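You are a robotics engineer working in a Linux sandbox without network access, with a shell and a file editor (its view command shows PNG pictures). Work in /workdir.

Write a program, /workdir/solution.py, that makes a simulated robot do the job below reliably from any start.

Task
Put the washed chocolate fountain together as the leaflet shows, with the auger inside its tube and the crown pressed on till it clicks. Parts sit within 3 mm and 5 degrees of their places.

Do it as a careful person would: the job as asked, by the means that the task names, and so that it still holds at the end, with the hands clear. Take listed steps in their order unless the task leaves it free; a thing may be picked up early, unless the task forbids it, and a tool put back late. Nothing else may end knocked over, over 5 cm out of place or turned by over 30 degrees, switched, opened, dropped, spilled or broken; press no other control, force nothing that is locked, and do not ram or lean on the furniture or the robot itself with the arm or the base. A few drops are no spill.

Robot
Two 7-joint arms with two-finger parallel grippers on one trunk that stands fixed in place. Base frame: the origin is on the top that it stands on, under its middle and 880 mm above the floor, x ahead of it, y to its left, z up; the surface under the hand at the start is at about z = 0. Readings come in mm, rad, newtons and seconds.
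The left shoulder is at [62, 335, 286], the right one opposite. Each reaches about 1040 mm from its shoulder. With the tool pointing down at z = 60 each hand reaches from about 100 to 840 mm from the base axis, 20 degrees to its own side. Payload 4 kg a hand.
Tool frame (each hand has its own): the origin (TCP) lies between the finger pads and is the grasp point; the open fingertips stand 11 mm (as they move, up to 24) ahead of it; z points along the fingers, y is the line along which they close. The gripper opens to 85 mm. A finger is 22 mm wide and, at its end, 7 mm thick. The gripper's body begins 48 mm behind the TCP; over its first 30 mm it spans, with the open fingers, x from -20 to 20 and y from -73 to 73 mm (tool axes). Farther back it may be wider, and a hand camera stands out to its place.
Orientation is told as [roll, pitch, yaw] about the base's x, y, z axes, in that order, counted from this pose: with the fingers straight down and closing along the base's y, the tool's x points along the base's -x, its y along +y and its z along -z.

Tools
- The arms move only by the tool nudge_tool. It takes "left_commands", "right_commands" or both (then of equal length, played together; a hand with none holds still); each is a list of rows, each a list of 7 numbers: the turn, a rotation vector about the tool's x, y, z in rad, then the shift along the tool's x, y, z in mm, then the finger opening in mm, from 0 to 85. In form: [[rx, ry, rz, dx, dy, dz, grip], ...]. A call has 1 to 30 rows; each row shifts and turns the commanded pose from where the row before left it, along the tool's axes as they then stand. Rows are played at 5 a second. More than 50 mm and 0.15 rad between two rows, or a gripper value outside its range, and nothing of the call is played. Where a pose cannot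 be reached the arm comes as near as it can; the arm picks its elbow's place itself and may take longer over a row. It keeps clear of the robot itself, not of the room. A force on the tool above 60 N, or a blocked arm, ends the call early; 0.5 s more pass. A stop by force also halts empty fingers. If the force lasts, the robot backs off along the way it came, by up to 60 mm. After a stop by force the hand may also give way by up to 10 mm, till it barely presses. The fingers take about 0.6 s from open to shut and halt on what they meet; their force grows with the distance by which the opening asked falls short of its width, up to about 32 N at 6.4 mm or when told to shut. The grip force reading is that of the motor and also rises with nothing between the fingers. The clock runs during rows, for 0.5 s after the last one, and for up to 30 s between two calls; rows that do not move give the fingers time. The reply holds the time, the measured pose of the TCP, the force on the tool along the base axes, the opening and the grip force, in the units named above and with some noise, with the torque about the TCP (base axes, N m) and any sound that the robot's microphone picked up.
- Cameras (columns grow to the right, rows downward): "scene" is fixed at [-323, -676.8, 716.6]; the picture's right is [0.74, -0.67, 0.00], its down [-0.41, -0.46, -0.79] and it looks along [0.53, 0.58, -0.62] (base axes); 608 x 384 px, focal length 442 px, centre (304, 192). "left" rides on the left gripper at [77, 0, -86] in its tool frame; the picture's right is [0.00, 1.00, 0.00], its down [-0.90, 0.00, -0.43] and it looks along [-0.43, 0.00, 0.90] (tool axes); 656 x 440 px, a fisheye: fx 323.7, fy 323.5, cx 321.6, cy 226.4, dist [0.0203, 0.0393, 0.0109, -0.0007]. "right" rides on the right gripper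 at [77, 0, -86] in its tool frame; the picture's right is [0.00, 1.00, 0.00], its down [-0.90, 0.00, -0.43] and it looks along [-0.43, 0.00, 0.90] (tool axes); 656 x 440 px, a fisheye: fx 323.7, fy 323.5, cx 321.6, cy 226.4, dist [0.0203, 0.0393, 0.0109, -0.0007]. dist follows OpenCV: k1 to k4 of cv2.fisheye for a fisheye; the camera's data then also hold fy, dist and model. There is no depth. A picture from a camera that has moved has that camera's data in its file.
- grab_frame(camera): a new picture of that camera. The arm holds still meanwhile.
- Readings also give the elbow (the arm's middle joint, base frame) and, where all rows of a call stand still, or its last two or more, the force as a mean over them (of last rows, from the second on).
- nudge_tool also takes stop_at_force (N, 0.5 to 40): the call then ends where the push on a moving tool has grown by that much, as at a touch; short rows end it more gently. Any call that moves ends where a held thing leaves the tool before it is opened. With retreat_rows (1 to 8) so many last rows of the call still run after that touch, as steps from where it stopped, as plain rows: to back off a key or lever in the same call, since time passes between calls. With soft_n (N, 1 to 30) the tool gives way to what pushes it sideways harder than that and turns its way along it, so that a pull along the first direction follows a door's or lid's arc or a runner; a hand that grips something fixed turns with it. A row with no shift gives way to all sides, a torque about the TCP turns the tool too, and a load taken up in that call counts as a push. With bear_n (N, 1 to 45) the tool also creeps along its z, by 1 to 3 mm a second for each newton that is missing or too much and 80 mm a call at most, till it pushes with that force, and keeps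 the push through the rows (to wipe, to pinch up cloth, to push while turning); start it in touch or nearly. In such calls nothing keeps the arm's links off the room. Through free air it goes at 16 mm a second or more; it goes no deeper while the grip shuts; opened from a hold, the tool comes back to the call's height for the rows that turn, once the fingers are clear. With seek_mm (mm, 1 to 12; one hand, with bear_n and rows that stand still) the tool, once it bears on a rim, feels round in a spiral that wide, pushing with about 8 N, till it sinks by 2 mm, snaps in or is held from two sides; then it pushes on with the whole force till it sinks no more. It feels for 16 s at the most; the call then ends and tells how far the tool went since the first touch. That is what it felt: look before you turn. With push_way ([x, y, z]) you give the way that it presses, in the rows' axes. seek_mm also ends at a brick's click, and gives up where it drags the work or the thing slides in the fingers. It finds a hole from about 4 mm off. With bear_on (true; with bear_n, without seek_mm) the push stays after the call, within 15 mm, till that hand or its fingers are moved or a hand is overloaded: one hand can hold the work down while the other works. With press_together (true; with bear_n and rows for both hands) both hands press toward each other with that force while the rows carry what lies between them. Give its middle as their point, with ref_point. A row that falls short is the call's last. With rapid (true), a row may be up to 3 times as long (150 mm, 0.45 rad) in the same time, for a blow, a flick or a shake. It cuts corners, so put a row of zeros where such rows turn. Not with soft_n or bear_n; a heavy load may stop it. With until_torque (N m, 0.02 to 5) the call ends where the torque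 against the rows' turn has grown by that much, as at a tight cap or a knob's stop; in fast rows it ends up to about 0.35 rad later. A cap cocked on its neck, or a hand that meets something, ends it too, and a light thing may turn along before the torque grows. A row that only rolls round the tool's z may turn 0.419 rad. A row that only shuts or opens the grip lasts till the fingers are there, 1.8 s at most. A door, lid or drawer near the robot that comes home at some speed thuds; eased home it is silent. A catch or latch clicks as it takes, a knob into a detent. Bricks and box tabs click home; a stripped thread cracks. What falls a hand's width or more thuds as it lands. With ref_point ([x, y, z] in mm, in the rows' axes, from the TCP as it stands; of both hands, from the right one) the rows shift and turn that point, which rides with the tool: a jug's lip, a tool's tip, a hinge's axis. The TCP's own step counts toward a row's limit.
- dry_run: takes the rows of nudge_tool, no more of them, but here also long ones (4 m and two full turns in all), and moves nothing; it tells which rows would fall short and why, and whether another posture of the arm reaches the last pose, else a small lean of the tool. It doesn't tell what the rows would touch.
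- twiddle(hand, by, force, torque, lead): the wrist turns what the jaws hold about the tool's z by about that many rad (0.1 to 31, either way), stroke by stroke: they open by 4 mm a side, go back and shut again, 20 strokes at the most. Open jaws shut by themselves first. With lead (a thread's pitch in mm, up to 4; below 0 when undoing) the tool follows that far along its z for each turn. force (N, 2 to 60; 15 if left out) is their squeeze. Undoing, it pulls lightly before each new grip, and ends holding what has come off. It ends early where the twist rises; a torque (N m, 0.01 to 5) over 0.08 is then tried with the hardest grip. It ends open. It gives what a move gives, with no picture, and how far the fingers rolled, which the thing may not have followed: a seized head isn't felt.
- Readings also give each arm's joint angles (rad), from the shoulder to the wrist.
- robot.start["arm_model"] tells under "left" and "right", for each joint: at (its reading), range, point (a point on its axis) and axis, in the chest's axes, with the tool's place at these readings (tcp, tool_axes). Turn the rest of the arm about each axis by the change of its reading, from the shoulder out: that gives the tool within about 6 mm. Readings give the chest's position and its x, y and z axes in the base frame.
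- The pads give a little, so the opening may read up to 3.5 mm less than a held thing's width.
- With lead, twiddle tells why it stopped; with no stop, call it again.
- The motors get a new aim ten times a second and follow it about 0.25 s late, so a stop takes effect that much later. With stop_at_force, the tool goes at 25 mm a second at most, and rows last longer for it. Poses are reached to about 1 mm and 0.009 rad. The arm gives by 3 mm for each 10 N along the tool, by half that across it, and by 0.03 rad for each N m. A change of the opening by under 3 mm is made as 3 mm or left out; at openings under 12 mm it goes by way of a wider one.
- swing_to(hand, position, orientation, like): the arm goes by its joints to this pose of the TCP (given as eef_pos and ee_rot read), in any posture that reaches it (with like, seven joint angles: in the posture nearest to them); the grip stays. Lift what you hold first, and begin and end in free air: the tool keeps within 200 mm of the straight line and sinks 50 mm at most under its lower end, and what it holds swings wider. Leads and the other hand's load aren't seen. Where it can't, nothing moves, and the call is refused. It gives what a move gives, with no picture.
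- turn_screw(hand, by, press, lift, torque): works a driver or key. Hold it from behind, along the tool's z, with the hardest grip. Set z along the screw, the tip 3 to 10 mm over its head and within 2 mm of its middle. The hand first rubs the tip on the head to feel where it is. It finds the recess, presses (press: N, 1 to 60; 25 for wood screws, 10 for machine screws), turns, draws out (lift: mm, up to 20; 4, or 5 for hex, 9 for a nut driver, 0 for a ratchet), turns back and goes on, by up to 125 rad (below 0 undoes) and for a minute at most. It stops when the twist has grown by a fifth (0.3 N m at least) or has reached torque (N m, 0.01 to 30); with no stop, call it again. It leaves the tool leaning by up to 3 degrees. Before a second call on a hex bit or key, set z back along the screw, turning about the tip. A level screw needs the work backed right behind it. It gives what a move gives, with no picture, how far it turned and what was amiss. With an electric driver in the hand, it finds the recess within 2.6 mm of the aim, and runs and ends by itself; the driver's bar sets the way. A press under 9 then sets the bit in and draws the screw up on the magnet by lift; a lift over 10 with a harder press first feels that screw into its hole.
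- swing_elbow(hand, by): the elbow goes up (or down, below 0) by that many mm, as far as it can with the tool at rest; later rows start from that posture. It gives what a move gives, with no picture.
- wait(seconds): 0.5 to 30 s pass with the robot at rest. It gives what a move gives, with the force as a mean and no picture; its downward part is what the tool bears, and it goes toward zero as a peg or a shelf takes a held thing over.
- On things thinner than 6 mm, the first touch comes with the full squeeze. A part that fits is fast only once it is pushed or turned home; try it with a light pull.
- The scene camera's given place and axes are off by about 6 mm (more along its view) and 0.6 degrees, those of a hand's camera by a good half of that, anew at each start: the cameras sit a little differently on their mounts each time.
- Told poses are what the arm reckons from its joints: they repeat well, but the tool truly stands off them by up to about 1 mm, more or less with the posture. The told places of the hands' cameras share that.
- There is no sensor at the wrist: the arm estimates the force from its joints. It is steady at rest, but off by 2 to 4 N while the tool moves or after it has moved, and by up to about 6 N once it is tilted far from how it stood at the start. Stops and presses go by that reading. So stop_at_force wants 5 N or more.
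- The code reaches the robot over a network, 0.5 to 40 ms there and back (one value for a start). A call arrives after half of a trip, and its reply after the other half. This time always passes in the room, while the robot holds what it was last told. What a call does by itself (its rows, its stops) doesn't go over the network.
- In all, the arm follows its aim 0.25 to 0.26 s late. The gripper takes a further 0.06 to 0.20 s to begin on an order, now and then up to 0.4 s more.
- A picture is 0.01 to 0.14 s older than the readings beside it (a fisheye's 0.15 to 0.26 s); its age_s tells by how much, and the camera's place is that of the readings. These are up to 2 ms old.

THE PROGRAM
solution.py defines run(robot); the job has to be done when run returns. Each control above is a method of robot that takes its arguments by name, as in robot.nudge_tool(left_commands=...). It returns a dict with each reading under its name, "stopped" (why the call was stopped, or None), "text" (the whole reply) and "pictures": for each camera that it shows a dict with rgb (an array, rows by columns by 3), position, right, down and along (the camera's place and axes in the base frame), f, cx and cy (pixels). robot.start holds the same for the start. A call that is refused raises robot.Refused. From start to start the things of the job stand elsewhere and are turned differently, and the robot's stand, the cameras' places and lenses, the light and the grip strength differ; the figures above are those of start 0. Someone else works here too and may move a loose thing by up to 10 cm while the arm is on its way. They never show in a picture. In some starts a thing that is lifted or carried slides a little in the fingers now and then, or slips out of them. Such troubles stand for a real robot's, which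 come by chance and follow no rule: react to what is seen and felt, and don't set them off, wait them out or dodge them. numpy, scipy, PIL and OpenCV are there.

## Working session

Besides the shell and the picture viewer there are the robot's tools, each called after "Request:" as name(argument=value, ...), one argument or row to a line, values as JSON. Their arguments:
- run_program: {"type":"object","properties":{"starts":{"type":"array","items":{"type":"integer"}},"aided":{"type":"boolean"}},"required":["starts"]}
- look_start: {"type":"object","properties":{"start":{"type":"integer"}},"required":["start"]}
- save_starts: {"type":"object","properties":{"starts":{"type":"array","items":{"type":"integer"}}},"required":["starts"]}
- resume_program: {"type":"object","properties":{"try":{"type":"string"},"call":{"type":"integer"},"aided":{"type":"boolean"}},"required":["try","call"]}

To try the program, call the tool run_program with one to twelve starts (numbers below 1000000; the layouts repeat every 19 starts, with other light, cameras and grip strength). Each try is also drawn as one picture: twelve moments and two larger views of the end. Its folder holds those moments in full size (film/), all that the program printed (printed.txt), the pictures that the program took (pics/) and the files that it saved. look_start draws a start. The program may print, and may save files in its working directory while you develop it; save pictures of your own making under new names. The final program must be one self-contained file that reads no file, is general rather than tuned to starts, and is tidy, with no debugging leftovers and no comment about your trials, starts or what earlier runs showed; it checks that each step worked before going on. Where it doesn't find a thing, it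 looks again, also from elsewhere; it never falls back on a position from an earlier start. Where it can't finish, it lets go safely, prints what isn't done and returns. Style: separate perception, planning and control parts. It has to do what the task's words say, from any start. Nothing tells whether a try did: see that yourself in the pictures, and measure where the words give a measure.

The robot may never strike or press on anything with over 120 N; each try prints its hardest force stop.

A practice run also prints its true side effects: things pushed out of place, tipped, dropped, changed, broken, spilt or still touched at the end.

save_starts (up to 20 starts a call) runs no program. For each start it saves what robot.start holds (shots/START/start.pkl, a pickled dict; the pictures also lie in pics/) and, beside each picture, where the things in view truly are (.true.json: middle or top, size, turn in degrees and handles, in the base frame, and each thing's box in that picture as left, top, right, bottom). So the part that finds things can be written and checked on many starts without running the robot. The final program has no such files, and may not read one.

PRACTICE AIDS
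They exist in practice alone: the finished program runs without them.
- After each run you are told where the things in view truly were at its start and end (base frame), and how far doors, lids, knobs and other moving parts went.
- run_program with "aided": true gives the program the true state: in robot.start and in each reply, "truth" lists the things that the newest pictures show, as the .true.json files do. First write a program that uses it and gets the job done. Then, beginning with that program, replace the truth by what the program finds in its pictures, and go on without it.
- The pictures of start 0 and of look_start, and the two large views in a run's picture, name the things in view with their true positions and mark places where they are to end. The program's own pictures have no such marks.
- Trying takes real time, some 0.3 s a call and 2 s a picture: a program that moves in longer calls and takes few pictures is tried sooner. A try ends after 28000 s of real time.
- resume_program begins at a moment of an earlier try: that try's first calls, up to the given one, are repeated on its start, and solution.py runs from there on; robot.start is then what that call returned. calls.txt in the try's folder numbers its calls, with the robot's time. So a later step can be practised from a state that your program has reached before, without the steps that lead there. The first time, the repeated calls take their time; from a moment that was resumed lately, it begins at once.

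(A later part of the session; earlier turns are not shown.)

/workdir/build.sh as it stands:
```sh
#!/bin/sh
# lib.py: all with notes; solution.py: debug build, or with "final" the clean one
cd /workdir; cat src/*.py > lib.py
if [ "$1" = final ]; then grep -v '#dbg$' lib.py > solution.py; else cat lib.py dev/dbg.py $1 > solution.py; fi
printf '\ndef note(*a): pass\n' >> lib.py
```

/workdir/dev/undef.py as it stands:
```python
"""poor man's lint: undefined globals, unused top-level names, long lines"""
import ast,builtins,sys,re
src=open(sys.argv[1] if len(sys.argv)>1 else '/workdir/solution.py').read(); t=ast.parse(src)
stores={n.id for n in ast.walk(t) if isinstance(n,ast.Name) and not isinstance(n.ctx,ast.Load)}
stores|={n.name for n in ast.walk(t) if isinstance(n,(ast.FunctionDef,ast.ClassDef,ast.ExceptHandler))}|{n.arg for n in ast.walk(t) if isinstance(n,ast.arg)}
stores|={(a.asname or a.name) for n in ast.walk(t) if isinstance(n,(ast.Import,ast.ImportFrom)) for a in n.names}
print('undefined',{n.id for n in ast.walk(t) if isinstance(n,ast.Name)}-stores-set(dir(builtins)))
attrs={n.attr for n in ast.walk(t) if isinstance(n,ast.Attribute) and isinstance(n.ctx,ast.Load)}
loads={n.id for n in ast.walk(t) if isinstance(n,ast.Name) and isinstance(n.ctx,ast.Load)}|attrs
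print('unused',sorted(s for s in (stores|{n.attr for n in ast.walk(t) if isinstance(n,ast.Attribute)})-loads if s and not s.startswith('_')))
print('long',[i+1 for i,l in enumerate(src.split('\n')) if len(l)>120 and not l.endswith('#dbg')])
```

View /workdir/runs/030_start8/film.png

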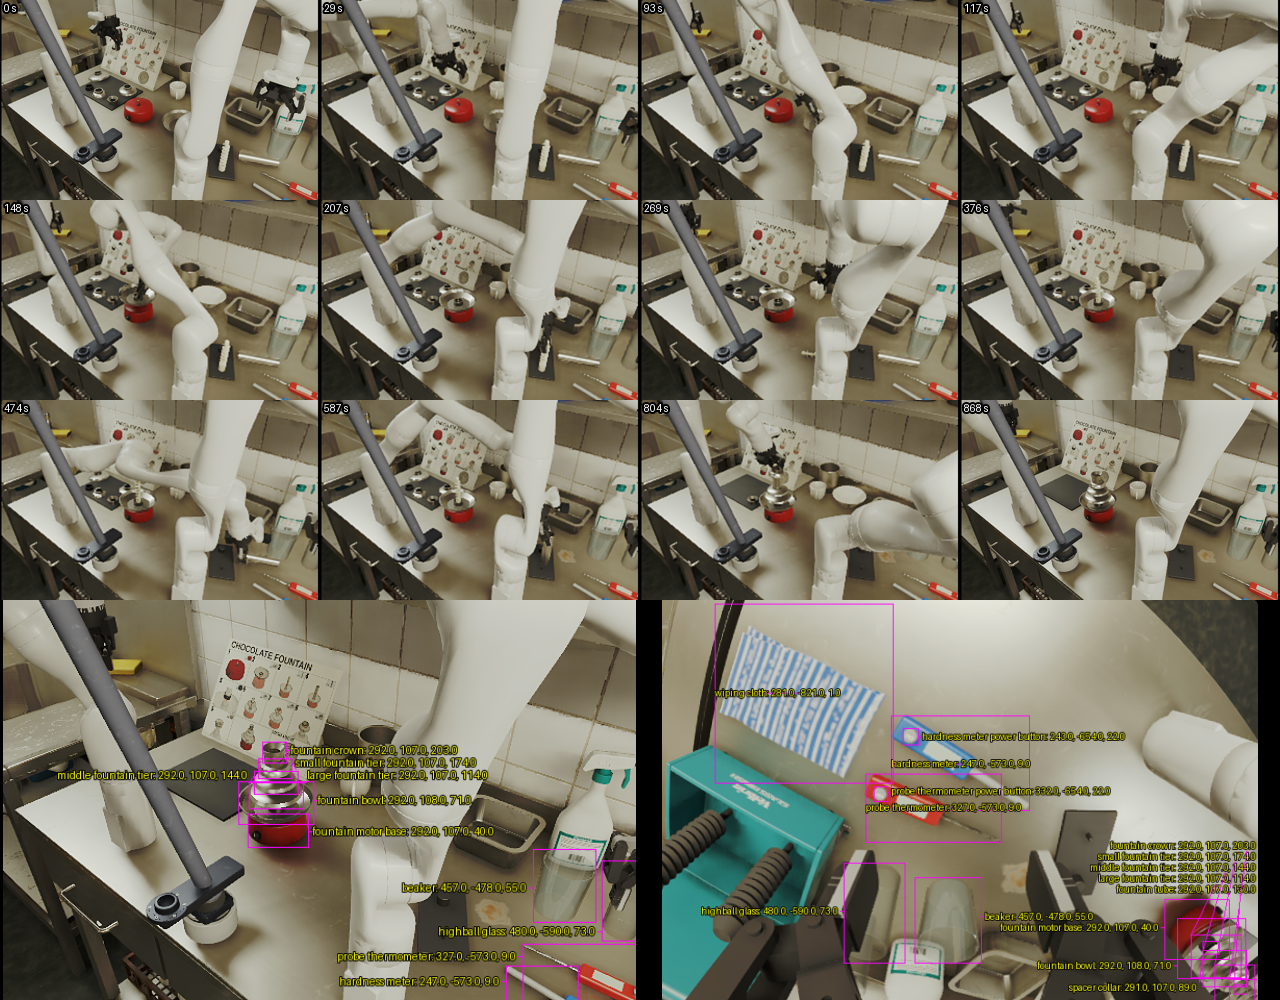

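```bash
cd /workdir && ./build.sh final && python3 dev/undef.py; wc -l solution.py; sed -n 1,480p solution.py
```

```text
undefined set()
unused ['run']
long []
2205 solution.py
"""Put a chocolate fountain together with two arms.

The leaflet's order: bowl on the motor base, auger on the drive pin, tube over the auger, then
spacer collar, large, middle and small tier over the tube, and the crown pressed on its top.

Every part is a body of revolution.  Its pose is found by fitting its outline to the edges in the
hand cameras' pictures.  All lengths are in mm, angles in rad, places in the robot's base frame.
"""
import itertools
import time
from collections import Counter
from contextlib import suppress
from dataclasses import dataclass, field, replace
from functools import partial

import cv2
import numpy as np
from scipy.sparse.csgraph import dijkstra
from scipy.spatial.transform import Rotation

# ======================================================================================
# Geometry
# ======================================================================================

UP = np.array([0.0, 0.0, 1.0])
TOOL_DOWN = np.diag([-1.0, 1.0, -1.0])      # the tool's axes at roll = pitch = yaw = 0


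def norm(v):
    return np.sqrt(np.einsum("...i,...i", v, v))


def unit(v):
    return v / np.maximum(norm(v), 1e-9)[..., None]


def angle_between(a, b):
    return np.arccos(np.clip(np.sum(a * b, axis=-1), -1.0, 1.0))


def turn(vector):
    """Rotation matrices for rotation vectors of any batch shape."""
    vector = np.asarray(vector, float)
    return Rotation.from_rotvec(vector.reshape(-1, 3)).as_matrix().reshape(vector.shape + (3,))


def turn_vector(matrix):
    """Rotation vectors for rotation matrices of any batch shape."""
    return Rotation.from_matrix(matrix.reshape(-1, 3, 3)).as_rotvec().reshape(matrix.shape[:-1])


def transposed(matrix):
    return np.swapaxes(matrix, -1, -2)


def apply(matrix, vector):
    return (matrix @ vector[..., None])[..., 0]


def basis(axis):
    """A frame (columns) whose z is the given axis."""
    x, y, z = map(float, axis)
    sign = 1.0 if z >= 0 else -1.0
    a = -1 / (sign + z)
    return np.array([[1 + sign * x * x * a, x * y * a, x],
                     [sign * x * y * a, sign + y * y * a, y],
                     [-sign * x, -y, z]])


def shortest_turn(a, b):
    """The least rotation that takes direction a to direction b."""
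    return turn(unit(np.cross(a, b)) * angle_between(a, b)[..., None])


def heading(azimuth):
    azimuth = np.asarray(azimuth, float)
    return np.stack([np.cos(azimuth), np.sin(azimuth), np.zeros_like(azimuth)], axis=-1)


def tool_axes(toward, up, lean):
    """Tool frame that points against `up`, leant by `lean` to `toward`, the camera's side."""
    c, s = np.cos(lean)[..., None], np.sin(lean)[..., None]
    x, z = toward * c + up * s, toward * s - up * c
    return np.stack([x, np.cross(z, x), z], axis=-1)


def fingertip(opening):
    """How far the fingertips stand ahead of the TCP; the fingers swing on 57 mm links."""
    return np.sqrt(57.15 ** 2 - (np.asarray(opening) / 2 - 5.3) ** 2) - 33.0


# ======================================================================================
# The parts
# ======================================================================================

BLANK, UNSEEN, ROUND, SHARP = -1, 0, 1, 2    # how a corner of a section shows; BLANK: nor does the side after it


class Shape:
    """A body of revolution, given by its section: (radius, height, look), counter-clockwise."""

    CELL, BORDER = 0.25, 12.0

    def __init__(self, name, section, **traits):
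        self.name, self.sketches = name, {}
        self.ends_alike, self.blind_leans, self.slides, self.slack = False, (), (-6, 4, 8, 12), 3.0
        self.side_on = None
        self.__dict__.update(traits)
        table = np.array(section, float)
        self.corners, self.looks = table[:, :2], table[:, 2].astype(int)
        self.sides = np.roll(self.corners, -1, axis=0) - self.corners
        self.normals = unit(self.sides[:, ::-1] * [1, -1])
        self.radius, self.height = self.corners.max(axis=0)
        self.long = self.height > 2 * self.radius
        size = np.ceil([(self.height + 2 * self.BORDER) / self.CELL,
                        (self.radius + self.BORDER) / self.CELL]).astype(int)
        solid = np.zeros(size, np.uint8)
        outline = np.round((self.corners + [0, self.BORDER]) / self.CELL).astype(np.int32)
        cv2.fillPoly(solid, [outline], 1)
        self.field = self.CELL * (cv2.distanceTransform(1 - solid, cv2.DIST_L2, 5)
                                  - cv2.distanceTransform(solid, cv2.DIST_L2, 5))

    def distance(self, r, z):
        """Signed distance from the body, at radius r and height z of its own frame."""
        inner_r = np.minimum(r, self.radius + self.BORDER - 1)
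        inner_z = np.clip(z, 1 - self.BORDER, self.height + self.BORDER - 1)
        near = self.field[((inner_z + self.BORDER) / self.CELL + 0.5).astype(int),
                          (inner_r / self.CELL + 0.5).astype(int)]
        beyond = np.hypot(np.maximum(r - self.radius, 0), np.maximum(np.maximum(-z, z - self.height), 0))
        return np.where((r == inner_r) & (z == inner_z), near,
                        np.maximum(beyond, np.hypot(near, np.hypot(r - inner_r, z - inner_z))))

    def hides(self, points, eye):
        """Whether the body lies between each point and the eye (all in its own frame)."""
        way = unit(eye - points)
        travelled = np.full(len(points), 0.8)
        hidden = np.zeros(len(points), bool)
        for _ in range(36):
            p = points + way * travelled[:, None]
            gap = self.distance(np.hypot(p[:, 0], p[:, 1]), p[:, 2])
            hidden |= gap < -0.55
            travelled += np.maximum(gap, 0.7 + 0.03 * travelled)
        return hidden

    def edges(self, eye, spacing):
        """Points and tangents of the edges that the eye sees."""
        eye_r, eye_azimuth = np.hypot(eye[0], eye[1]), np.arctan2(eye[1], eye[0])
        if self.side_on and abs(eye[2] - self.height / 2) < self.side_on.steepest * eye_r:
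            return self.side_on.edges(eye, spacing)
        points, tangents = [], []
        for i in np.flatnonzero(self.looks > UNSEEN):
            r, z = self.corners[i]
            azimuth = np.linspace(0, 2 * np.pi, int(np.clip(6.3 * r / spacing, 12, 110)), endpoint=False)
            out = eye_r * np.cos(azimuth - eye_azimuth) - r
            before, after = (n[0] * out + n[1] * (eye[2] - z) > 0 for n in self.normals[[i - 1, i]])
            azimuth = azimuth[before | after if self.looks[i] == SHARP else before != after]
            points.append(r * heading(azimuth) + z * UP)
            tangents.append(heading(azimuth + np.pi / 2))
        for i in np.flatnonzero((self.normals[:, 0] > 0.5) & (norm(self.sides) > 5) & (self.looks != BLANK)):
            (r, z), (n_r, n_z) = self.corners[i], self.normals[i]
            cosine = (r - n_z * (eye[2] - z) / n_r) / max(eye_r, 1e-6)
            if abs(cosine) >= 1:
                continue
            seen_length = norm(self.sides[i]) * eye_r / norm(eye - z * UP)
            count = max(1, int(seen_length / spacing))
            line = self.corners[i] + ((np.arange(count) + 0.5) / count)[:, None] * self.sides[i]
            for out in heading(eye_azimuth + np.arccos(cosine) * np.array([1, -1])):
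                points.append(line[:, :1] * out + line[:, 1:] * UP)
                tangents.append(np.tile(unit(self.sides[i, 0] * out + self.sides[i, 1] * UP), (count, 1)))
        points, tangents = np.concatenate(points), np.concatenate(tangents)
        seen = ~self.hides(points, eye)
        return points[seen], tangents[seen]

    def sketch(self, eye):
        """Some 40 edge points and tangents for about this eye, kept for use in a search."""
        offset = eye - self.height / 2 * UP
        key = round(float(angle_between(unit(offset), UP)) / 0.1), round(4 * np.log(norm(offset)))
        if key not in self.sketches:
            like = np.exp(key[1] / 4) * np.array([np.sin(0.1 * key[0]), 0, np.cos(0.1 * key[0])])
            points, tangents = self.edges(like + self.height / 2 * UP, 2.0)
            self.sketches[key] = np.array([points, tangents])[:, np.linspace(0, len(points) - 1, 44).astype(int)]
        c, s = unit(eye[:2] + 1e-6)
        return self.sketches[key] @ np.array([[c, s, 0], [-s, c, 0], [0, 0, 1]])


@dataclass
class Body:
    """A part at a pose: the middle of its foot and its axis."""
    shape: Shape
    foot: np.ndarray
    axis: np.ndarray = field(default_factory=UP.copy)
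    score: float = 0.0

    def at(self, height):
        return self.foot + self.axis * height

    @property
    def middle(self):
        return self.at(self.shape.height / 2)

    @property
    def top(self):
        return self.at(self.shape.height)

    @property
    def tilt(self):
        return float(angle_between(self.axis, UP))

    def local(self, points):
        return (points - self.foot) @ basis(self.axis)

    def distance(self, points):
        offset = points - self.foot
        z = offset @ self.axis
        return self.shape.distance(np.sqrt(np.maximum(np.sum(offset * offset, axis=-1) - z * z, 0)), z)

    def moved(self, rotation, shift):
        return replace(self, foot=rotation @ self.foot + shift, axis=rotation @ self.axis)

    def shifted(self, shift):
        return replace(self, foot=self.foot + shift)

    def flipped(self):
        return replace(self, foot=self.top, axis=-self.axis)

    def in_tool(self, tcp, tool):
        return self.moved(tool.T, -tcp @ tool)



def tier(name, seat, dome):
    """A tier: a dome, given from its rim inward, under the hub that it is gripped by."""
    hub = [(21.2, 18.5, SHARP), (21, 29.8, SHARP), (17.3, 29.5, SHARP)]
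    return Shape(name, [(17.3, 0, UNSEEN), *dome, *hub], seat=seat, guide=TUBE, entry=201, width=42,
                 depths=(9.5,), lean=0.6)


# What shows of the long parts from the side, up to a line of sight of this steepness.
AUGER_ENDS = Shape("auger's ends", [(0, 0, UNSEEN), (11.7, 0, SHARP), (11.7, 22, SHARP), (4.3, 22, BLANK),
                                    (4.3, 123, UNSEEN), (7.1, 123, SHARP), (7.1, 135, SHARP), (0, 135, UNSEEN)],
                   steepest=1.1)
TUBE_OUTSIDE = Shape("tube's outside", [(0, 0, UNSEEN), (16.3, 0, SHARP), (16.3, 142, SHARP), (0, 142, UNSEEN)],
                     steepest=0.55)
AUGER_PITCH = 15.0

# seat: height of the part's foot in the fountain.  guide: the part whose axis it is lined up with.
# entry: height at which it meets the fountain.  width, depths: across what, and how far down from
# its top, the fingers take it.  lean: the best angle between the hand and its axis; blind_leans:
# those at which the camera cannot see how it is held.  slides: how far down in the fingers a picture
# is searched for it.  slack: how far above its seat it may seem to stop and yet be home.
BASE = Shape("motor base", [(0, 0, UNSEEN), (70, 0, UNSEEN), (70, 1.5, ROUND), (64.2, 49, ROUND), (62.4, 52, ROUND),
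                            (58.8, 55, ROUND), (8.8, 55, SHARP), (8.8, 59.3, SHARP), (3.9, 60, UNSEEN),
                            (3.9, 79, SHARP), (0, 80, UNSEEN)], seat=0)
BOWL = Shape("bowl", [(9, 0, UNSEEN), (52, 0, UNSEEN), (78.5, 18, UNSEEN), (83.8, 31, UNSEEN), (82, 32.3, SHARP),
                      (76.3, 20.2, SHARP), (51.2, 4, SHARP), (21.1, 4, SHARP), (21.1, 23.4, SHARP),
                      (17.3, 23.4, SHARP), (17.3, 4, UNSEEN), (9, 4, SHARP)],
             seat=55, guide=BASE, entry=80, width=42, depths=(25,), lean=0.2)
AUGER = Shape("auger", [(0, 0, UNSEEN), (11.7, 0, SHARP), (11.7, 20, UNSEEN), (11.9, 22, UNSEEN), (11.9, 114, ROUND),
                        (7.1, 117, UNSEEN), (7.1, 135, SHARP), (0, 135, UNSEEN)],
              seat=60, guide=BOWL, entry=80, width=23, depths=(38, 64), lean=0.1, blind_leans=(0.4, 0.6),
              slides=(), slack=9.0, side_on=AUGER_ENDS)
TUBE = Shape("tube", [(13.2, 0, SHARP), (16.3, 0, SHARP), (16.3, 142, SHARP), (13.2, 142, SHARP)],
             seat=59, guide=BOWL, entry=195, width=32, depths=(36, 64), lean=0.3, ends_alike=True,
             side_on=TUBE_OUTSIDE)
COLLAR = Shape("spacer collar", [(17.2, 0.5, SHARP), (21.2, 0, SHARP), (21, 19.6, SHARP), (17.5, 19.6, SHARP)],
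               seat=79, guide=TUBE, entry=201, width=42, depths=(11,), lean=0.95, ends_alike=True)
LARGE = tier("large tier", 99, [(60, 0, UNSEEN), (60, 1, SHARP), (55.6, 8.8, SHARP), (40, 17, ROUND)])
MIDDLE = tier("middle tier", 129, [(48, 0, UNSEEN), (47.9, 1, SHARP), (45, 8.5, SHARP), (35.7, 16, ROUND)])
SMALL = tier("small tier", 159, [(35.6, 0, UNSEEN), (35.5, 1, SHARP), (34.3, 8, ROUND), (29.4, 16, SHARP)])
CROWN = Shape("crown", [(17, 0, UNSEEN), (21.1, 0, SHARP), (20.5, 12, UNSEEN), (25, 20, UNSEEN), (25, 22.4, SHARP),
                        (23, 22.7, SHARP), (13, 13.2, SHARP), (13, 10, UNSEEN), (17, 10, UNSEEN)],
              seat=191, guide=TUBE, entry=201, width=50, depths=(16,), lean=0.2, slack=5.0)
BEAKER = Shape("beaker", [(0, 0, UNSEEN), (39, 0, SHARP), (45, 110, SHARP), (43, 110, UNSEEN), (37, 3, UNSEEN),
                          (0, 3, UNSEEN)])
LYING = Shape("lying part", [(0, 0, UNSEEN), (73, 0, UNSEEN), (73, 33, UNSEEN), (0, 33, UNSEEN)], width=32)
SNAG = Shape("something", [(0, 0, UNSEEN), (5, 0, UNSEEN), (5, 10, UNSEEN), (0, 10, UNSEEN)])
ORDER = (BOWL, AUGER, TUBE, COLLAR, LARGE, MIDDLE, SMALL, CROWN)

# ======================================================================================
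# Perception: pictures and the fitting of outlines
# ======================================================================================

class Mount:
    """How a hand's camera truly sits, against its told place: shift and turn in its own axes."""

    SPREAD = np.array([3.0, 3.0, 6.0, 0.006, 0.006, 0.006])

    def __init__(self):
        self.error = np.zeros(6)


class Shot:
    """One picture of a hand's camera, with the pose and opening of that hand."""

    def __init__(self, picture, mount, tcp, axes, opening):
        self.picture, self.mount, self.tcp, self.axes = picture, mount, tcp, axes
        self.told_axes = np.column_stack([picture[k] for k in ("right", "down", "along")])
        self.told_eye = np.asarray(picture["position"], float)
        self.rgb = cv2.GaussianBlur(np.asarray(picture["rgb"], np.float32), (0, 0), 0.7)
        self.grad_u = cv2.Scharr(self.rgb, -1, 1, 0, scale=1 / 32)
        self.grad_v = cv2.Scharr(self.rgb, -1, 0, 1, scale=1 / 32)
        grain = np.percentile(np.sqrt(np.mean(self.grad_u ** 2 + self.grad_v ** 2, axis=2)), 30)
        self.faint = 1.1 * grain + 0.012 * cv2.GaussianBlur(self.rgb.mean(axis=2), (0, 0), 2.0)
        self.free = self._free_of_fingers(opening)
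        self.carried = []                            # what the hand held, and so hid
        self.ground = np.median(self.rgb[self.free], axis=0) + 1     # the counter's colour, near enough

    @property
    def frame(self):
        return self.told_axes @ cv2.Rodrigues(self.mount.error[3:])[0]

    @property
    def eye(self):
        return self.told_eye + self.told_axes @ self.mount.error[:3]

    def project(self, points):
        """Pixels of points in the base frame, through the fisheye lens."""
        p = (points - self.eye.astype(points.dtype)) @ self.frame.astype(points.dtype)
        r = np.maximum(np.hypot(p[..., 0], p[..., 1]), 1e-6)
        theta = np.arctan2(r, p[..., 2])
        square = np.minimum(theta * theta, 2.5)
        k1, k2, k3, k4 = map(float, self.picture["dist"])
        scale = theta * (1 + square * (k1 + square * (k2 + square * (k3 + square * k4)))) / r
        return np.stack([self.picture["cx"] + self.picture["f"] * p[..., 0] * scale,
                         self.picture["cy"] + self.picture["fy"] * p[..., 1] * scale], axis=-1)

    def _free_of_fingers(self, opening):
        free = np.zeros(self.rgb.shape[:2], np.uint8)
        free[3:-3, 3:-3] = 1
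        half, tip = opening / 2, fingertip(opening)
        blocks = [((-12, 12), (half - 1, half + 9), (tip - 40, tip + 1)),
                  ((-11, 11), (half, half + 15), (tip - 40, tip - 12)),
                  ((-19, 19), (half - 3, half + 30), (tip - 62, tip - 38)),
                  ((-19, 19), (half + 10, half / 2 + 56), (-70, tip - 52)),
                  ((-20, 20), (0, 73), (-75, -51))]
        for (xs, ys, zs), sign in itertools.product(blocks, (1, -1)):
            corners = np.array(list(itertools.product(xs, np.linspace(*ys, 4) * sign, zs)), float)
            pixels = self.project(self.tcp + corners @ self.axes.T)
            cv2.fillConvexPoly(free, cv2.convexHull(np.round(pixels).astype(np.int32)), 0)
        return cv2.erode(free, np.ones((5, 5), np.uint8)).astype(bool)

    def index(self, pixels):
        rows, columns = self.free.shape
        return (np.clip(pixels[..., 1] + 0.5, 0, rows - 1).astype(np.int32),
                np.clip(pixels[..., 0] + 0.5, 0, columns - 1).astype(np.int32))

    def shows(self, points):
        return self.free[self.index(self.project(points))]

    def sees(self, points, others):
        """Which of these points of one thing show, past the hand, its load and the other things."""
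        seen = self.shows(points)
        for other in [*others, *self.carried]:
            if seen.any() and norm(np.cross(other.middle - self.eye, unit(points.mean(axis=0) - self.eye))) < 190:
                seen &= ~other.shape.hides(other.local(points), other.local(self.eye))
        return seen

    def edges_across(self, pixels, normals, reach):
        """Offsets along each normal, and the strength (0 to 1) of the edge that peaks at each."""
        steps = np.arange(-reach - 0.5, reach + 0.6, 0.5)
        where = (pixels[:, None] + steps[:, None] * normals[:, None]).astype(np.float32)
        g_u, g_v, faint = (cv2.remap(image, where, None, cv2.INTER_CUBIC)
                           for image in (self.grad_u, self.grad_v, self.faint))
        n_u, n_v = normals[:, 0, None, None], normals[:, 1, None, None]
        across = np.sqrt(np.mean((g_u * n_u + g_v * n_v) ** 2, axis=2))
        along = np.sqrt(np.mean((g_v * n_u - g_u * n_v) ** 2, axis=2))
        left, mid, right = across[:, :-2], across[:, 1:-1], across[:, 2:]
        peak = (mid >= left) & (mid > right)
        offset = steps[1:-1] + 0.25 * (right - left) / np.maximum(2 * mid - left - right, 1e-6) * peak
        contrast = (mid / np.maximum(faint[:, 1:-1], 0.1)) ** 2
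        aligned = 1 / (1 + (along[:, 1:-1] / (0.4 * mid + 1e-6)) ** 4)
        return offset, peak * aligned * contrast / (contrast + 3.0)


class Sighting:
    """The edge points of one body that one picture should show."""

    def __init__(self, body, shot, others=()):
        self.shot = shot
        range_ = norm(body.middle - shot.eye)
        points, tangents = body.shape.edges(body.local(shot.eye), range_ / 110)
        seen = shot.sees(body.foot + points @ basis(body.axis).T, others)
        self.points, self.tangents = points[seen], tangents[seen]

    def match(self, body, shift, blur):
        """For each point: its place, how its pixel crosses the edge as it moves, miss, weight."""
        frame = basis(body.axis)
        world = body.foot + self.points @ frame.T - shift
        pixels = self.shot.project(world)
        slope = np.stack([self.shot.project(world + 0.1 * e) - pixels for e in np.eye(3)], axis=-1) / 0.1
        along = unit(apply(slope, self.tangents @ frame.T))
        normals = along[:, ::-1] * [1, -1]
        offset, strength = self.shot.edges_across(pixels, normals, np.ceil(2.5 * blur))
        pull = strength * np.exp(-0.5 * (offset / blur) ** 2)
        total = pull.sum(axis=1)
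        miss = (pull * offset).sum(axis=1) / np.maximum(total, 1e-6)
        return world, apply(transposed(slope), normals), miss, pull.max(axis=1)


def near(body, sideways, upward, tilt):
    """A prior that holds a body near its present pose, with these standard deviations."""
    spread = np.array([sideways, sideways, upward])
    return lambda b: np.r_[(b.middle - body.middle) / spread, (b.axis - body.axis) / tilt]


def nudged(body, step):
    """The body shifted by step[:3] and turned about its middle by step[3:]."""
    axis = unit(body.axis + basis(body.axis)[:, :2] @ step[3:5])
    return replace(body, foot=body.middle + step[:3] - axis * body.shape.height / 2, axis=axis)


FINE = (1.6, 1.3, 1.0, 1.0, 0.8, 0.8)
COARSE = (4.0, 3.5, 3.0, 2.5, 2.0) + FINE


def fit(bodies, priors, shots, blurs=COARSE, others=(), calibrate=False):
    """Fit the bodies' outlines to the edges in the shots; with calibrate, the cameras' mounts too.

    Each shot but the last may stand off its told place a little, as the arm's readings do.
    Returns the bodies, each with the share of its edges that were found as its score.
    """
    bodies = list(bodies)
    mounts = list({id(s.mount): s.mount for s in shots}.values()) if calibrate else []
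    first_shot = 5 * len(bodies)
    first_mount = first_shot + 3 * len(shots)
    size = first_mount + 6 * len(mounts)
    shifts = np.zeros((len(shots), 3))
    play = np.repeat([0.5] * (len(shots) - 1) + [0.5 if calibrate else 0.01], 3)
    for round_, blur in enumerate(blurs):
        if round_ % 4 == 0:
            sightings = [(i, j, Sighting(body, shot, [*others, *bodies[:i], *bodies[i + 1:]]))
                         for i, body in enumerate(bodies) for j, shot in enumerate(shots)
                         if angle_between(unit(body.middle - shot.eye), shot.frame[:, 2]) < 1.2]
            sightings = [entry for entry in sightings if len(entry[2].points) >= 8]
        normal, gradient = np.zeros((size, size)), np.zeros(size)
        found, expected = np.zeros(len(bodies)), np.zeros(len(bodies))

        def add(columns, jacobian, miss, weight):
            weighted = jacobian.T * weight
            normal[np.ix_(columns, columns)] += weighted @ jacobian
            gradient[columns] += weighted @ miss

        for i, j, sighting in sightings:
            body, shot = bodies[i], shots[j]
            world, slope, miss, weight = sighting.match(body, shifts[j], blur)
            lever = np.cross(world - body.middle, slope)
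            blocks = [slope, lever @ np.cross(body.axis, basis(body.axis)[:, :2].T).T, -slope]
            columns = [*range(5 * i, 5 * i + 5), *range(first_shot + 3 * j, first_shot + 3 * j + 3)]
            if calibrate:
                blocks += [-slope @ shot.frame, -np.cross(world - shot.eye, slope) @ shot.frame]
                k = first_mount + 6 * mounts.index(shot.mount)
                columns += range(k, k + 6)
            add(columns, np.hstack(blocks), miss, weight * min(1, 40 / len(weight)) / (1.0 + blur ** 2))
            found[i] += weight.sum()
            expected[i] += len(weight)
        for i, (body, prior) in enumerate(zip(bodies, priors)):
            value = prior(body)
            jacobian = np.column_stack([prior(nudged(body, 1e-4 * e)) - value for e in np.eye(5)]) / 1e-4
            add(list(range(5 * i, 5 * i + 5)), jacobian, -value, 1.0)
        add(list(range(first_shot, first_mount)), np.eye(len(play)), -shifts.ravel(), play ** -2)
        for k, mount in enumerate(mounts):
            add(list(range(first_mount + 6 * k, first_mount + 6 * k + 6)), np.eye(6), -mount.error,
                Mount.SPREAD ** -2)
        step = np.linalg.solve(normal + 1e-6 * np.eye(size), gradient)
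        bodies = [replace(nudged(body, step[5 * i:5 * i + 5]), score=found[i] / (expected[i] + 12))
                  for i, body in enumerate(bodies)]
        shifts += step[first_shot:first_mount].reshape(-1, 3)
        for k, mount in enumerate(mounts):
            mount.error = mount.error + step[first_mount + 6 * k:first_mount + 6 * k + 6]
    return bodies



# ======================================================================================
# Perception: finding the parts
# ======================================================================================

SUPPORTS = (0.0, 8.0)                            # the counter, and a board on it
HEAPS = (6.0, 62.0, 25.0, 82.0)                  # a fallen part may lie on other parts, or in the fountain
COUNTER = np.array([[100.0, -675.0], [505.0, 675.0]])
```

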